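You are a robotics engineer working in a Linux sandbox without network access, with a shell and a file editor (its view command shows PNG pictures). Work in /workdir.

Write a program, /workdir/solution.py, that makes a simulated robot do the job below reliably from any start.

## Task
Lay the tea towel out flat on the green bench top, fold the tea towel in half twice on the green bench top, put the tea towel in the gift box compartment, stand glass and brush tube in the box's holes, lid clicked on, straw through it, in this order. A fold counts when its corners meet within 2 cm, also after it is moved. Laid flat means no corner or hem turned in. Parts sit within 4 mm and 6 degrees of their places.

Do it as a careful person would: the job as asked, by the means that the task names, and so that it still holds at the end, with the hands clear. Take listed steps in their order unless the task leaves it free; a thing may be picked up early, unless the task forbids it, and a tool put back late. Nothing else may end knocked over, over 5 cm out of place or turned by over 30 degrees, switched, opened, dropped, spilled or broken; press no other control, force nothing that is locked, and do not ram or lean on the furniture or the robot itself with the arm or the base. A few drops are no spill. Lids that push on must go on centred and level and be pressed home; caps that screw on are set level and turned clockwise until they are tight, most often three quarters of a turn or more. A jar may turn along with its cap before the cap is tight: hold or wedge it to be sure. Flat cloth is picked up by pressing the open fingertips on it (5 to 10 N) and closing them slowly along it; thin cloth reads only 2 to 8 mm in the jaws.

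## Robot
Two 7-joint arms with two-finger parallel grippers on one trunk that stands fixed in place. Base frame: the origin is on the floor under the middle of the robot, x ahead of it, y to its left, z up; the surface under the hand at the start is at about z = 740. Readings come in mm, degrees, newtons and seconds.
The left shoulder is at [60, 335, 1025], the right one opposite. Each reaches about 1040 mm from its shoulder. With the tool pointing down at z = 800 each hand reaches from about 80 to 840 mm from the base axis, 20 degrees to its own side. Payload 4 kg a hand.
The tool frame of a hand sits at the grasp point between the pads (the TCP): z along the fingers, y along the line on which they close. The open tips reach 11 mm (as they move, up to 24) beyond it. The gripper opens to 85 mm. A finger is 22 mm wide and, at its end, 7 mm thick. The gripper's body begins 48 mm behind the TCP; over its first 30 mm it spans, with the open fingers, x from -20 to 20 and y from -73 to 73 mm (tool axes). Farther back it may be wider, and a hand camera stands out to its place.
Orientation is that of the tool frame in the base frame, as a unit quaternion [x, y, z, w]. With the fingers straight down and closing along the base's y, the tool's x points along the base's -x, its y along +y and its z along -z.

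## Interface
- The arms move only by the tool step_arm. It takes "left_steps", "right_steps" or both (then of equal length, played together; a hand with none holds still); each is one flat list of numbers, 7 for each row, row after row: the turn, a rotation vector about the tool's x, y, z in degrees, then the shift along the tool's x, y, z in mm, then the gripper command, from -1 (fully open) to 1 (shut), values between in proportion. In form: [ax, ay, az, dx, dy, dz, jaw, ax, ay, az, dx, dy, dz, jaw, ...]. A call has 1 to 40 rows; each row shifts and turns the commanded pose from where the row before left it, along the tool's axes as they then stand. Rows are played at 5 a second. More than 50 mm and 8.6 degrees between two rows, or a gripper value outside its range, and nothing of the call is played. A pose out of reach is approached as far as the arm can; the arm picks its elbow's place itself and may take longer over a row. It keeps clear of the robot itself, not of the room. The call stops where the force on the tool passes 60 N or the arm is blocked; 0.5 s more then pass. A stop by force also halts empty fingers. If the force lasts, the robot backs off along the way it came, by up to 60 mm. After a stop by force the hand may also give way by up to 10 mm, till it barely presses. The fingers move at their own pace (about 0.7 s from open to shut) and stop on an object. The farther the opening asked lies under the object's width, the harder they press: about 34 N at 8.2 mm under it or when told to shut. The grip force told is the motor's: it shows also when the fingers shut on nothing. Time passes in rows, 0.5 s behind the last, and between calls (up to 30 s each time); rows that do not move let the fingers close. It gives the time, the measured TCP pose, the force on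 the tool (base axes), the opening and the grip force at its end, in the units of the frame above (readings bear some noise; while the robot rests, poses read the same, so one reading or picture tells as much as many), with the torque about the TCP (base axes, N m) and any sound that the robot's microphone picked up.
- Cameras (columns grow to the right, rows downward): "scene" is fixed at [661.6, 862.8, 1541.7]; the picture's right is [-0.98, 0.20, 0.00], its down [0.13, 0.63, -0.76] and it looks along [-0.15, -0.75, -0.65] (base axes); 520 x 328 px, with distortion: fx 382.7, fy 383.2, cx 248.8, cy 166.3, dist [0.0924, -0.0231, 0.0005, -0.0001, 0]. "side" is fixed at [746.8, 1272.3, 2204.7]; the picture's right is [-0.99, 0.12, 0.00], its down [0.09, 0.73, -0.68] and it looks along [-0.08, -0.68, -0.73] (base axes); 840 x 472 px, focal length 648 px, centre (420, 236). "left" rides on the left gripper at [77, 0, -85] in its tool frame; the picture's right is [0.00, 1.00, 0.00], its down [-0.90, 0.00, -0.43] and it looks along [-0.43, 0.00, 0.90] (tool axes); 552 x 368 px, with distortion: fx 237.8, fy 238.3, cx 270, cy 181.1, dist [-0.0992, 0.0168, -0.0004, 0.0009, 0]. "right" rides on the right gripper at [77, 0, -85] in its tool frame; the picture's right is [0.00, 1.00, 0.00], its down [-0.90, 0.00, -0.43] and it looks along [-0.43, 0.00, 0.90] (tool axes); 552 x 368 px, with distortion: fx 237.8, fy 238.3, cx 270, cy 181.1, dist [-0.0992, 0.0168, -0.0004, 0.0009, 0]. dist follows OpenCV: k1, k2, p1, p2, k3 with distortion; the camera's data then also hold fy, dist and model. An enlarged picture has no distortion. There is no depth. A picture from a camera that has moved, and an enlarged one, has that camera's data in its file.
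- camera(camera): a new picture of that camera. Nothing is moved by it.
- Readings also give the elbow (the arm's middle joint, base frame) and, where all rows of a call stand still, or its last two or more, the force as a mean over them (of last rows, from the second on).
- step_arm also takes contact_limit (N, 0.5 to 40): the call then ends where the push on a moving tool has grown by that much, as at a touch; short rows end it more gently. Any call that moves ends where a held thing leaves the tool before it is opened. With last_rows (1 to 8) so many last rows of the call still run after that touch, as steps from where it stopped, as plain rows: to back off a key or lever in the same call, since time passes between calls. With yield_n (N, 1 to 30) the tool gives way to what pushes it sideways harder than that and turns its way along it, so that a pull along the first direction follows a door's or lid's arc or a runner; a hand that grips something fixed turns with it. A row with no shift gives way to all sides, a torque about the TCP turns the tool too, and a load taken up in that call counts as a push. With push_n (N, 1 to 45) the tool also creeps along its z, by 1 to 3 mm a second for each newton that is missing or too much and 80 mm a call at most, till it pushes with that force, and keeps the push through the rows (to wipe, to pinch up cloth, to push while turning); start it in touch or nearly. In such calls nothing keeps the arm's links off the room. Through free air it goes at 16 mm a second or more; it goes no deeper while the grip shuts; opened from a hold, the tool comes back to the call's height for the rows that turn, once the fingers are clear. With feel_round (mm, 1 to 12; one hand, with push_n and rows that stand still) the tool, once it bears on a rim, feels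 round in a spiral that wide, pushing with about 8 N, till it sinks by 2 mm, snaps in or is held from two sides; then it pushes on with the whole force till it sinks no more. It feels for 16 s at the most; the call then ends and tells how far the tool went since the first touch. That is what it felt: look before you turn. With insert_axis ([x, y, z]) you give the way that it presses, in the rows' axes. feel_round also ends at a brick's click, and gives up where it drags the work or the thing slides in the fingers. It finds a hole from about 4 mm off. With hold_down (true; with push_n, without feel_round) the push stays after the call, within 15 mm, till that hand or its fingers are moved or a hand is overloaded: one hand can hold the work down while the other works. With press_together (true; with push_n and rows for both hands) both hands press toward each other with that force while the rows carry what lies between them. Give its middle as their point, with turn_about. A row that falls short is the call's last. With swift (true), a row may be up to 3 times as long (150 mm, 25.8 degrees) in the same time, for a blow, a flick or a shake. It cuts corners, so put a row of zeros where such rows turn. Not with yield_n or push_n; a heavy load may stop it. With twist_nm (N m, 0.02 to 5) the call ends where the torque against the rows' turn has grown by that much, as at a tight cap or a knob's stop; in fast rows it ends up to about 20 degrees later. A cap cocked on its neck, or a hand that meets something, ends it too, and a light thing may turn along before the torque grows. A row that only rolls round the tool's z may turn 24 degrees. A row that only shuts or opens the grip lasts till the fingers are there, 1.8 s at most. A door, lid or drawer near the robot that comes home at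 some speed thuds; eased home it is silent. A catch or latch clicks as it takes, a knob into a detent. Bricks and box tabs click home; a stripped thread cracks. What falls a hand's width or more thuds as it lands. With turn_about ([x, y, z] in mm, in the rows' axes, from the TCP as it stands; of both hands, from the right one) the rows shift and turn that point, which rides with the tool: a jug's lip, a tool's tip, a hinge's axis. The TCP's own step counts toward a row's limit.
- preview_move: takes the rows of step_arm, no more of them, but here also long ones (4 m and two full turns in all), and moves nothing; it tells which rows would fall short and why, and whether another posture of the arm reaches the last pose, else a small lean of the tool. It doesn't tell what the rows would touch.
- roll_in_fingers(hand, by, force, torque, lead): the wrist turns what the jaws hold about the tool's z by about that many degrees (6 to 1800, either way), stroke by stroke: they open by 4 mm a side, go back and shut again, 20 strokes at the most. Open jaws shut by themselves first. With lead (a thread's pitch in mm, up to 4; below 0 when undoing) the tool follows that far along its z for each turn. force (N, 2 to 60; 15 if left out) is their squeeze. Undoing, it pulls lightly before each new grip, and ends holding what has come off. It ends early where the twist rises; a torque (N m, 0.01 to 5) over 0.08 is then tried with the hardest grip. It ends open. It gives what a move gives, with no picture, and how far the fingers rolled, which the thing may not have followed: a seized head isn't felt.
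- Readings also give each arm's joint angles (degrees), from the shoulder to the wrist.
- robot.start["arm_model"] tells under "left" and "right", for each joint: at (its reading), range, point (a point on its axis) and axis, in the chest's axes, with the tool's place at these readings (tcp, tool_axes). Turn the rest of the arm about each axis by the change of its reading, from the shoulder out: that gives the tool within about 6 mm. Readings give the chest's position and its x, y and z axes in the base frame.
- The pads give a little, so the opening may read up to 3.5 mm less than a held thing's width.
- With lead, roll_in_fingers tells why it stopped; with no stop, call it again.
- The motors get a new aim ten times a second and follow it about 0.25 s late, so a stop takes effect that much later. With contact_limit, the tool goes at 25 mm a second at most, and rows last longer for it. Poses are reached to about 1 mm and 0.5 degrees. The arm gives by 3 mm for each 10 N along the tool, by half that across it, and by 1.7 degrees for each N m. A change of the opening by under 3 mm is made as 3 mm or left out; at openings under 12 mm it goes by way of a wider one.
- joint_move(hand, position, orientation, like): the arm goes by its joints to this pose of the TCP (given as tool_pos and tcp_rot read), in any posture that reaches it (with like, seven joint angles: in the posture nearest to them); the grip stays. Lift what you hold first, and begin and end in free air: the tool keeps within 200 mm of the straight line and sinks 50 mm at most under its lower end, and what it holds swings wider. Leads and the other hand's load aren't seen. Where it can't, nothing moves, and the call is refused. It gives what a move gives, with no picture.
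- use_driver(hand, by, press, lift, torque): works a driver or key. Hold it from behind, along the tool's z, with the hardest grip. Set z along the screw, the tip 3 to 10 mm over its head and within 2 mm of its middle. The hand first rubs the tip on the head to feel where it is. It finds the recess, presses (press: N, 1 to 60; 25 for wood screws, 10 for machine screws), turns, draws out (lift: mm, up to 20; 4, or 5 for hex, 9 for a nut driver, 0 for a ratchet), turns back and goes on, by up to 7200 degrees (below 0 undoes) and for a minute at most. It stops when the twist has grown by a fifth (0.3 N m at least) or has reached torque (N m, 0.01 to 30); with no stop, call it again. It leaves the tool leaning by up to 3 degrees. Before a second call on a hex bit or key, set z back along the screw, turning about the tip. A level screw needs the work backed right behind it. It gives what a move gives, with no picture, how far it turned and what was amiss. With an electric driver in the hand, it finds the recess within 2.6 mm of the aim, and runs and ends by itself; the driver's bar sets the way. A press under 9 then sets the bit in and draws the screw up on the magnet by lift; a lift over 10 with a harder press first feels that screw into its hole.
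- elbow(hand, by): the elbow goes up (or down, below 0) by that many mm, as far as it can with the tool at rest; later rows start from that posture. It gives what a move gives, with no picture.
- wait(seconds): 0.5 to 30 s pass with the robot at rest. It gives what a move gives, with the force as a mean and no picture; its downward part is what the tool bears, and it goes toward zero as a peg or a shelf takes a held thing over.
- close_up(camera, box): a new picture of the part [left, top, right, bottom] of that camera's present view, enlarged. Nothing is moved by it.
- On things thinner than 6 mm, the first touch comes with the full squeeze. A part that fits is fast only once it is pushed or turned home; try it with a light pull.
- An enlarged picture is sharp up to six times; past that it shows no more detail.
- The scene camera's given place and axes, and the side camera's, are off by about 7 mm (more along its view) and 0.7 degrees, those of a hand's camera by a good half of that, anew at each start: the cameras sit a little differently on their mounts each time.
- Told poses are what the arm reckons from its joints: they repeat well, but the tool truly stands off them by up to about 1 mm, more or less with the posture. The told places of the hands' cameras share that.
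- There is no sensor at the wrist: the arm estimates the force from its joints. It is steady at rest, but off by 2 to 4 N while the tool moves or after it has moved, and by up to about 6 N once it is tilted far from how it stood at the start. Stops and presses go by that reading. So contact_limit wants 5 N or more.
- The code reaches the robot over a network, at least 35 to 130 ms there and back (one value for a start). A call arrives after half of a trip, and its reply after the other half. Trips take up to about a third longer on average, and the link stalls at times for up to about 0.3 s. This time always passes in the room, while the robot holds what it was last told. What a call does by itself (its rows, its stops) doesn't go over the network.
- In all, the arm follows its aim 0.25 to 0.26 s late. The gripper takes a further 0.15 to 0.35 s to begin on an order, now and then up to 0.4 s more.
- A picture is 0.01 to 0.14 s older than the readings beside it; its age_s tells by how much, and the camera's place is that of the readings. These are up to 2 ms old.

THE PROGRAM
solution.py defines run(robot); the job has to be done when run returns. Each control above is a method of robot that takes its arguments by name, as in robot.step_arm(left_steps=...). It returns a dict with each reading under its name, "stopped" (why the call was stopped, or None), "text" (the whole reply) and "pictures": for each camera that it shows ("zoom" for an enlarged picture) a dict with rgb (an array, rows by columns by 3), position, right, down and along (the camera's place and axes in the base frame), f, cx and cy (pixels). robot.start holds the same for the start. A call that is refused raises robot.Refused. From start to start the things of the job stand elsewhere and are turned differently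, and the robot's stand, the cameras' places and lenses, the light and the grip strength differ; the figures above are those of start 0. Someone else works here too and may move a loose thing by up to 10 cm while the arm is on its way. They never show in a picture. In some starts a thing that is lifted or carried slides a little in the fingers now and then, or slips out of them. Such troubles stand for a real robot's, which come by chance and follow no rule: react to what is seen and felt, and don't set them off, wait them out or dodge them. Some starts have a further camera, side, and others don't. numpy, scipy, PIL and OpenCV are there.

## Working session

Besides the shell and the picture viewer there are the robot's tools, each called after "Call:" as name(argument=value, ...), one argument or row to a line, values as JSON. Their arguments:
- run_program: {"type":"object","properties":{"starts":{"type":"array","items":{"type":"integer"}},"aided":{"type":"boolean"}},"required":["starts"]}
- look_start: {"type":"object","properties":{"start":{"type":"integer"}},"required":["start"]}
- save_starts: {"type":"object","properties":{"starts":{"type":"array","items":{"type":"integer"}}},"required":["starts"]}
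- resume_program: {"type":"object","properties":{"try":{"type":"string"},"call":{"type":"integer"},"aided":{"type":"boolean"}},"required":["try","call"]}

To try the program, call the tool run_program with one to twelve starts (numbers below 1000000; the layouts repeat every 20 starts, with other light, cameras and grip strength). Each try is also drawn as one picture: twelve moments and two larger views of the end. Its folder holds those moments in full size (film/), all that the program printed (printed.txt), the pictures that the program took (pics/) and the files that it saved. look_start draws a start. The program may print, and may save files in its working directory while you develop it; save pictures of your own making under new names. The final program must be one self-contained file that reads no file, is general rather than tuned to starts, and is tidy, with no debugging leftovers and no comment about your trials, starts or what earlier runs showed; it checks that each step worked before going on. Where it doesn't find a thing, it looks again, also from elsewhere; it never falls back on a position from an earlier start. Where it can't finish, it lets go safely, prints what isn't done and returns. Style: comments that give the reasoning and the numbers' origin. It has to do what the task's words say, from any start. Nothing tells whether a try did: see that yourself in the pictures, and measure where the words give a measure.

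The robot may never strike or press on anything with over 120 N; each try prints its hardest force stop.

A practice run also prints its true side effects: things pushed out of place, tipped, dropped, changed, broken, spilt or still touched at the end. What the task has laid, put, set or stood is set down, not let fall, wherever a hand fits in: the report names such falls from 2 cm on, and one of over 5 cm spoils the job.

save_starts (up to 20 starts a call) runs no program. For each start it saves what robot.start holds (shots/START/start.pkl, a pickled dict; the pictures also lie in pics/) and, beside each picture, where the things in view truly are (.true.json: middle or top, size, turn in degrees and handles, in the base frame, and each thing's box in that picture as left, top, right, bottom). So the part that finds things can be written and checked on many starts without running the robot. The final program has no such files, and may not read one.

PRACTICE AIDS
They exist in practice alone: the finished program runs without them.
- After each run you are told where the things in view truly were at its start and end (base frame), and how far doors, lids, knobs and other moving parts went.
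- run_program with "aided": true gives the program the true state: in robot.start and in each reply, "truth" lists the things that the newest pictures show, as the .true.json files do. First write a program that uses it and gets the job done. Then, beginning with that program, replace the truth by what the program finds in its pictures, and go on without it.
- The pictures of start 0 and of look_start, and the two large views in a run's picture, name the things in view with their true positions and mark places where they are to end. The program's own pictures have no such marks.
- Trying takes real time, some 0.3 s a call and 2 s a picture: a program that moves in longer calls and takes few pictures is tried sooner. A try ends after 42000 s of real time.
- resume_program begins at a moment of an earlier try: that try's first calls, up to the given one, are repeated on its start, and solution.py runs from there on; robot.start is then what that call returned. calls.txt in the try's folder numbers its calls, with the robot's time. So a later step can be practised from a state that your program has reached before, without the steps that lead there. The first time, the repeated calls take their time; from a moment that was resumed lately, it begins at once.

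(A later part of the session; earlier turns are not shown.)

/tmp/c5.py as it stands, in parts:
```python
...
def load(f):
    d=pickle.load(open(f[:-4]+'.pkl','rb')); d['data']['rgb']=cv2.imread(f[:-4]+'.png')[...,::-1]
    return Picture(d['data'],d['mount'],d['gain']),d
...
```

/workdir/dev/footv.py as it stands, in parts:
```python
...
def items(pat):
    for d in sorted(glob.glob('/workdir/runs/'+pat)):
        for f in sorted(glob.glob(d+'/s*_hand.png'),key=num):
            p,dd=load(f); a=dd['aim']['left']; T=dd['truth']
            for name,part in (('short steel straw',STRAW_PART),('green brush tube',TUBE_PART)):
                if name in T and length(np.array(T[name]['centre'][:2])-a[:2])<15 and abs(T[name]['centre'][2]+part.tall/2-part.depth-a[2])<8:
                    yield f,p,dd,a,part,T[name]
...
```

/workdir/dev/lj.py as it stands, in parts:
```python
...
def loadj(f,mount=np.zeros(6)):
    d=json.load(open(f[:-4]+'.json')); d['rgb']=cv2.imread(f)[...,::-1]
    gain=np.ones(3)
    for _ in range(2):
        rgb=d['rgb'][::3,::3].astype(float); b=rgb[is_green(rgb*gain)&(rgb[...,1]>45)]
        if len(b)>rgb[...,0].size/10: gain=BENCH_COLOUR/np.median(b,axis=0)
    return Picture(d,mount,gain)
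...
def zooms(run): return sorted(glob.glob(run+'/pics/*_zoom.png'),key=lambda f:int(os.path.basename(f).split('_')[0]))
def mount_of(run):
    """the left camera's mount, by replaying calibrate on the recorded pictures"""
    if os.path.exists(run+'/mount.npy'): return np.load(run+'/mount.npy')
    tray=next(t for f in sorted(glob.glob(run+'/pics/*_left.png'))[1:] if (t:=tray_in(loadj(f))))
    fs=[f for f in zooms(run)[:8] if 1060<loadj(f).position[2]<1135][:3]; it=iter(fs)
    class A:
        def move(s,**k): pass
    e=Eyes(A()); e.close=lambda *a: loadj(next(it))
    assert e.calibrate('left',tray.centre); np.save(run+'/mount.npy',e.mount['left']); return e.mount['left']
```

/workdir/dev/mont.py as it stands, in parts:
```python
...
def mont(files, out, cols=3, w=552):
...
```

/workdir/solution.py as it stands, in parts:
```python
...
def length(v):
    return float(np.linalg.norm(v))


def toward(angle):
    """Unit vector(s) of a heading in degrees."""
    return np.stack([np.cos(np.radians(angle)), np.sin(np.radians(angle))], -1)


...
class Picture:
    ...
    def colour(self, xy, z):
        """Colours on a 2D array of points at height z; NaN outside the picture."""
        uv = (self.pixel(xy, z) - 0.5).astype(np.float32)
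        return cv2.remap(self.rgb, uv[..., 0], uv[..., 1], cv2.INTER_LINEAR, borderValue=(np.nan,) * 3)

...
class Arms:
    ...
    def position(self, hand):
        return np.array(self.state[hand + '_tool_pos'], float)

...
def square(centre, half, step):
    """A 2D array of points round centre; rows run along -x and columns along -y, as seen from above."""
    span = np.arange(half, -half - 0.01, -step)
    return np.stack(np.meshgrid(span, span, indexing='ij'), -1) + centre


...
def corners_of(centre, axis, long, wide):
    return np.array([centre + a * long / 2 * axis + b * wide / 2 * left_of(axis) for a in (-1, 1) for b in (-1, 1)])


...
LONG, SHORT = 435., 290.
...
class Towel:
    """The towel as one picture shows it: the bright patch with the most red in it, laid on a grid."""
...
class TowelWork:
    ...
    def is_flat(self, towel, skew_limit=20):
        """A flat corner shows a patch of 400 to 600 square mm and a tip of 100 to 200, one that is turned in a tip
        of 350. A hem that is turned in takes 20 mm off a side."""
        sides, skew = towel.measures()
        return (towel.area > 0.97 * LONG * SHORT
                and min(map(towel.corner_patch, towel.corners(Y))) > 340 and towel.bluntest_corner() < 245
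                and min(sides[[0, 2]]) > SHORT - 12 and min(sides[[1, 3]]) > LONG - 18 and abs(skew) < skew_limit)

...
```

View /tmp/m.png

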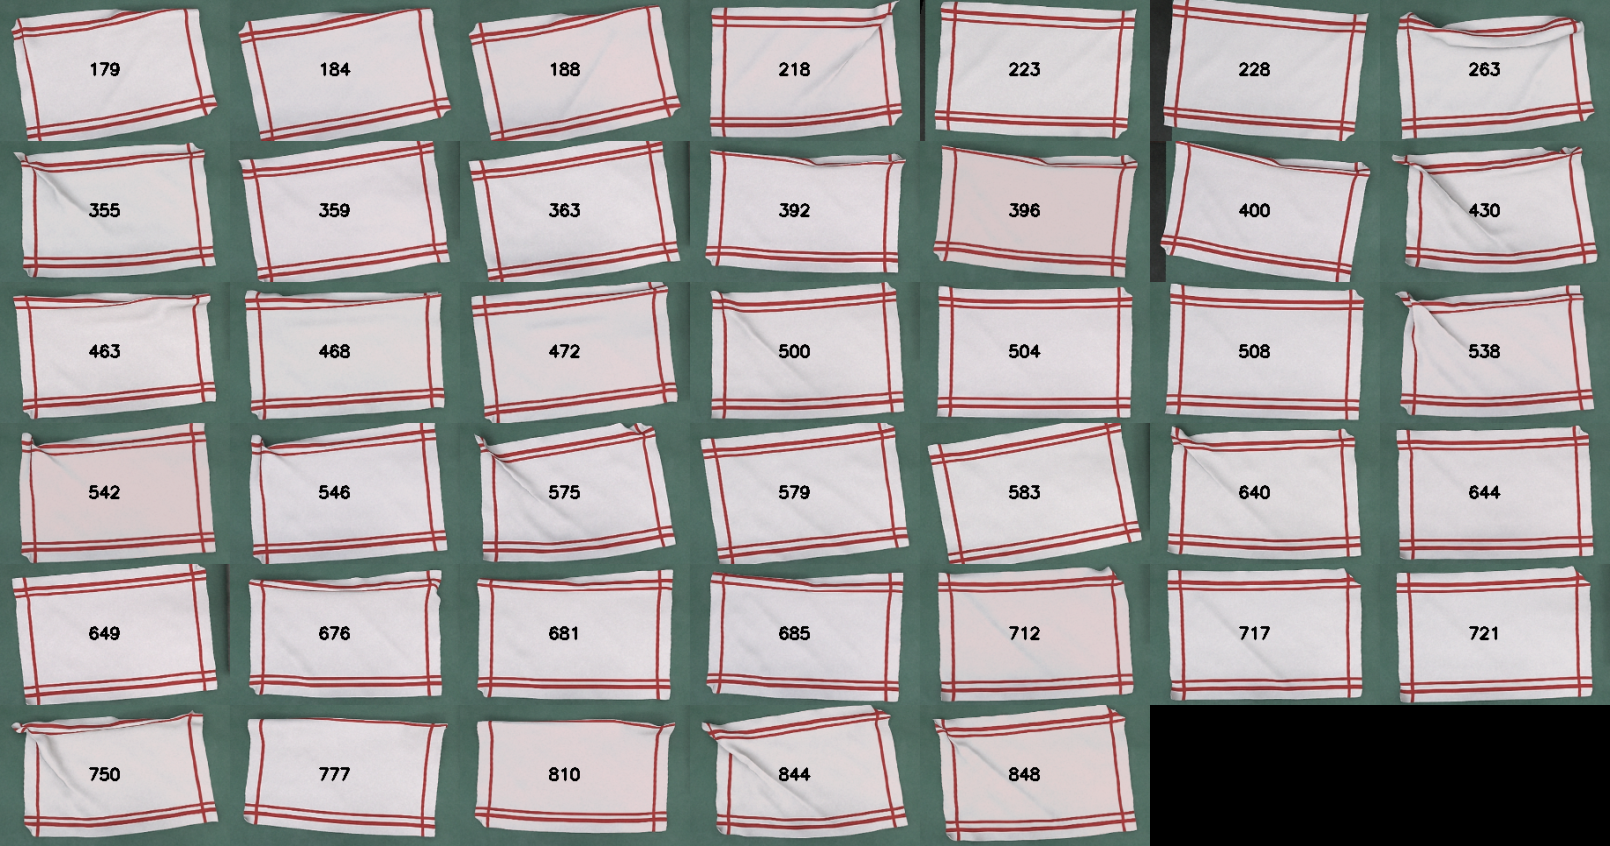

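```bash
cd /workdir; cat > /tmp/sall.py <<'E'
import sys; sys.path.insert(0,'dev')
exec(open('dev/lj.py').read()); from mont import mont
BX={1001:(588,-18,0),1003:(609,68,103),1004:(641,29,-71),1008:(674,14,11),1009:(549,41,93),1011:(609,45,114),1012:(557,-10,-72),1014:(580,7,114),1016:(549,87,86),1017:(567,-2,-80),1019:(576,83,-87)}
ims=[]
for s,b in BX.items():
    run=f'runs/051_start{s}'; m=mount_of(run); edge=275 if s==1004 else 225
    class B: corners=corners_of(np.array(b[:2],float),toward(float(b[2])),300,290)
    seq=[]; keep={}
    for f in zooms(run)[6:]:
        d=json.load(open(f[:-4]+'.json')); z=d['position'][2]
        kind='state' if abs(z-1170)<6 else 'f1' if abs(z-1120)<4 else 'f2' if abs(z-1070)<4 else None
        if not kind or d['position'][1]<330: continue
        p=loadj(f,m); t=Towel(p,p.position[:2],edge,B)
        if not t.seen or not t.whole: continue
        if kind=='state':
            if length(t.centre-p.position[:2])>200: continue
            flat=t.area>0.9*LONG*SHORT and TowelWork.is_flat(None,t); seq.append('F' if flat else 'o' if t.area>0.75*LONG*SHORT else '.')
            if not flat: continue
        elif kind=='f1' and t.long>400 and t.wide<200: seq.append('1')
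        elif kind=='f2' and t.long<260 and t.wide<200: seq.append('2')
        else: continue
        g=square(t.centre,250,1.9)[40:-40]; im=np.nan_to_num(p.colour(g,743.)).clip(0,255).astype(np.uint8)[...,::-1].copy(); cv2.putText(im,str(s),(4,14),0,0.5,(0,255,255),1); keep[kind]=im
    print(s,''.join(seq)); ims+=[keep.get(k,np.zeros((184,264,3),np.uint8)) for k in ('state','f1','f2')]
mont(ims,'/tmp/m.png',6,264)
E
timeout 500 python3 /tmp/sall.py; grep -n -E "#DBG|CFG|log\(|open\(|truth|pickle" solution.py; diff solution.py runs/051_start1019/solution.py && echo "solution.py is the tried file"
```

```text
1001 .ooooFF12
1003 ...oooo.oF12
1004 ..oF12
1008 .oooFF12
1009 .FF12
1011 ...oF12
1012 ....FF12
1014 ..ooo..ooF12
1016 ....oFF12
1017 .FF12
1019 ....FF12
solution.py is the tried file
```

View /tmp/m.png

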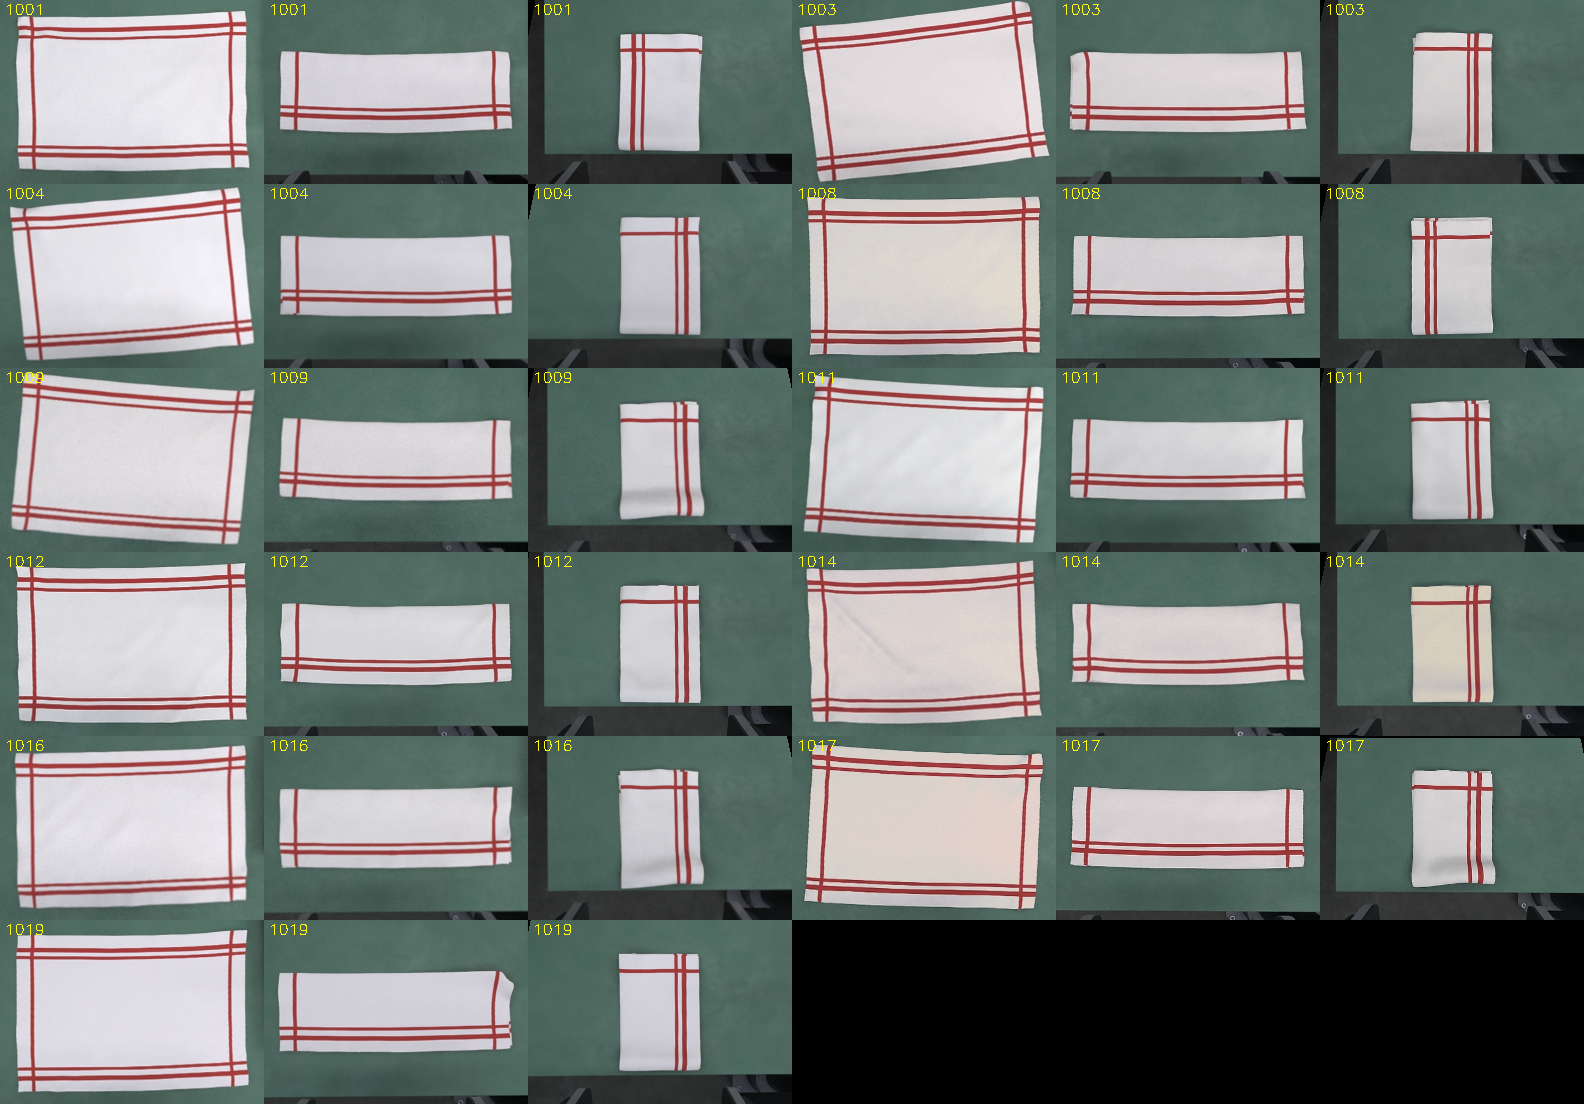

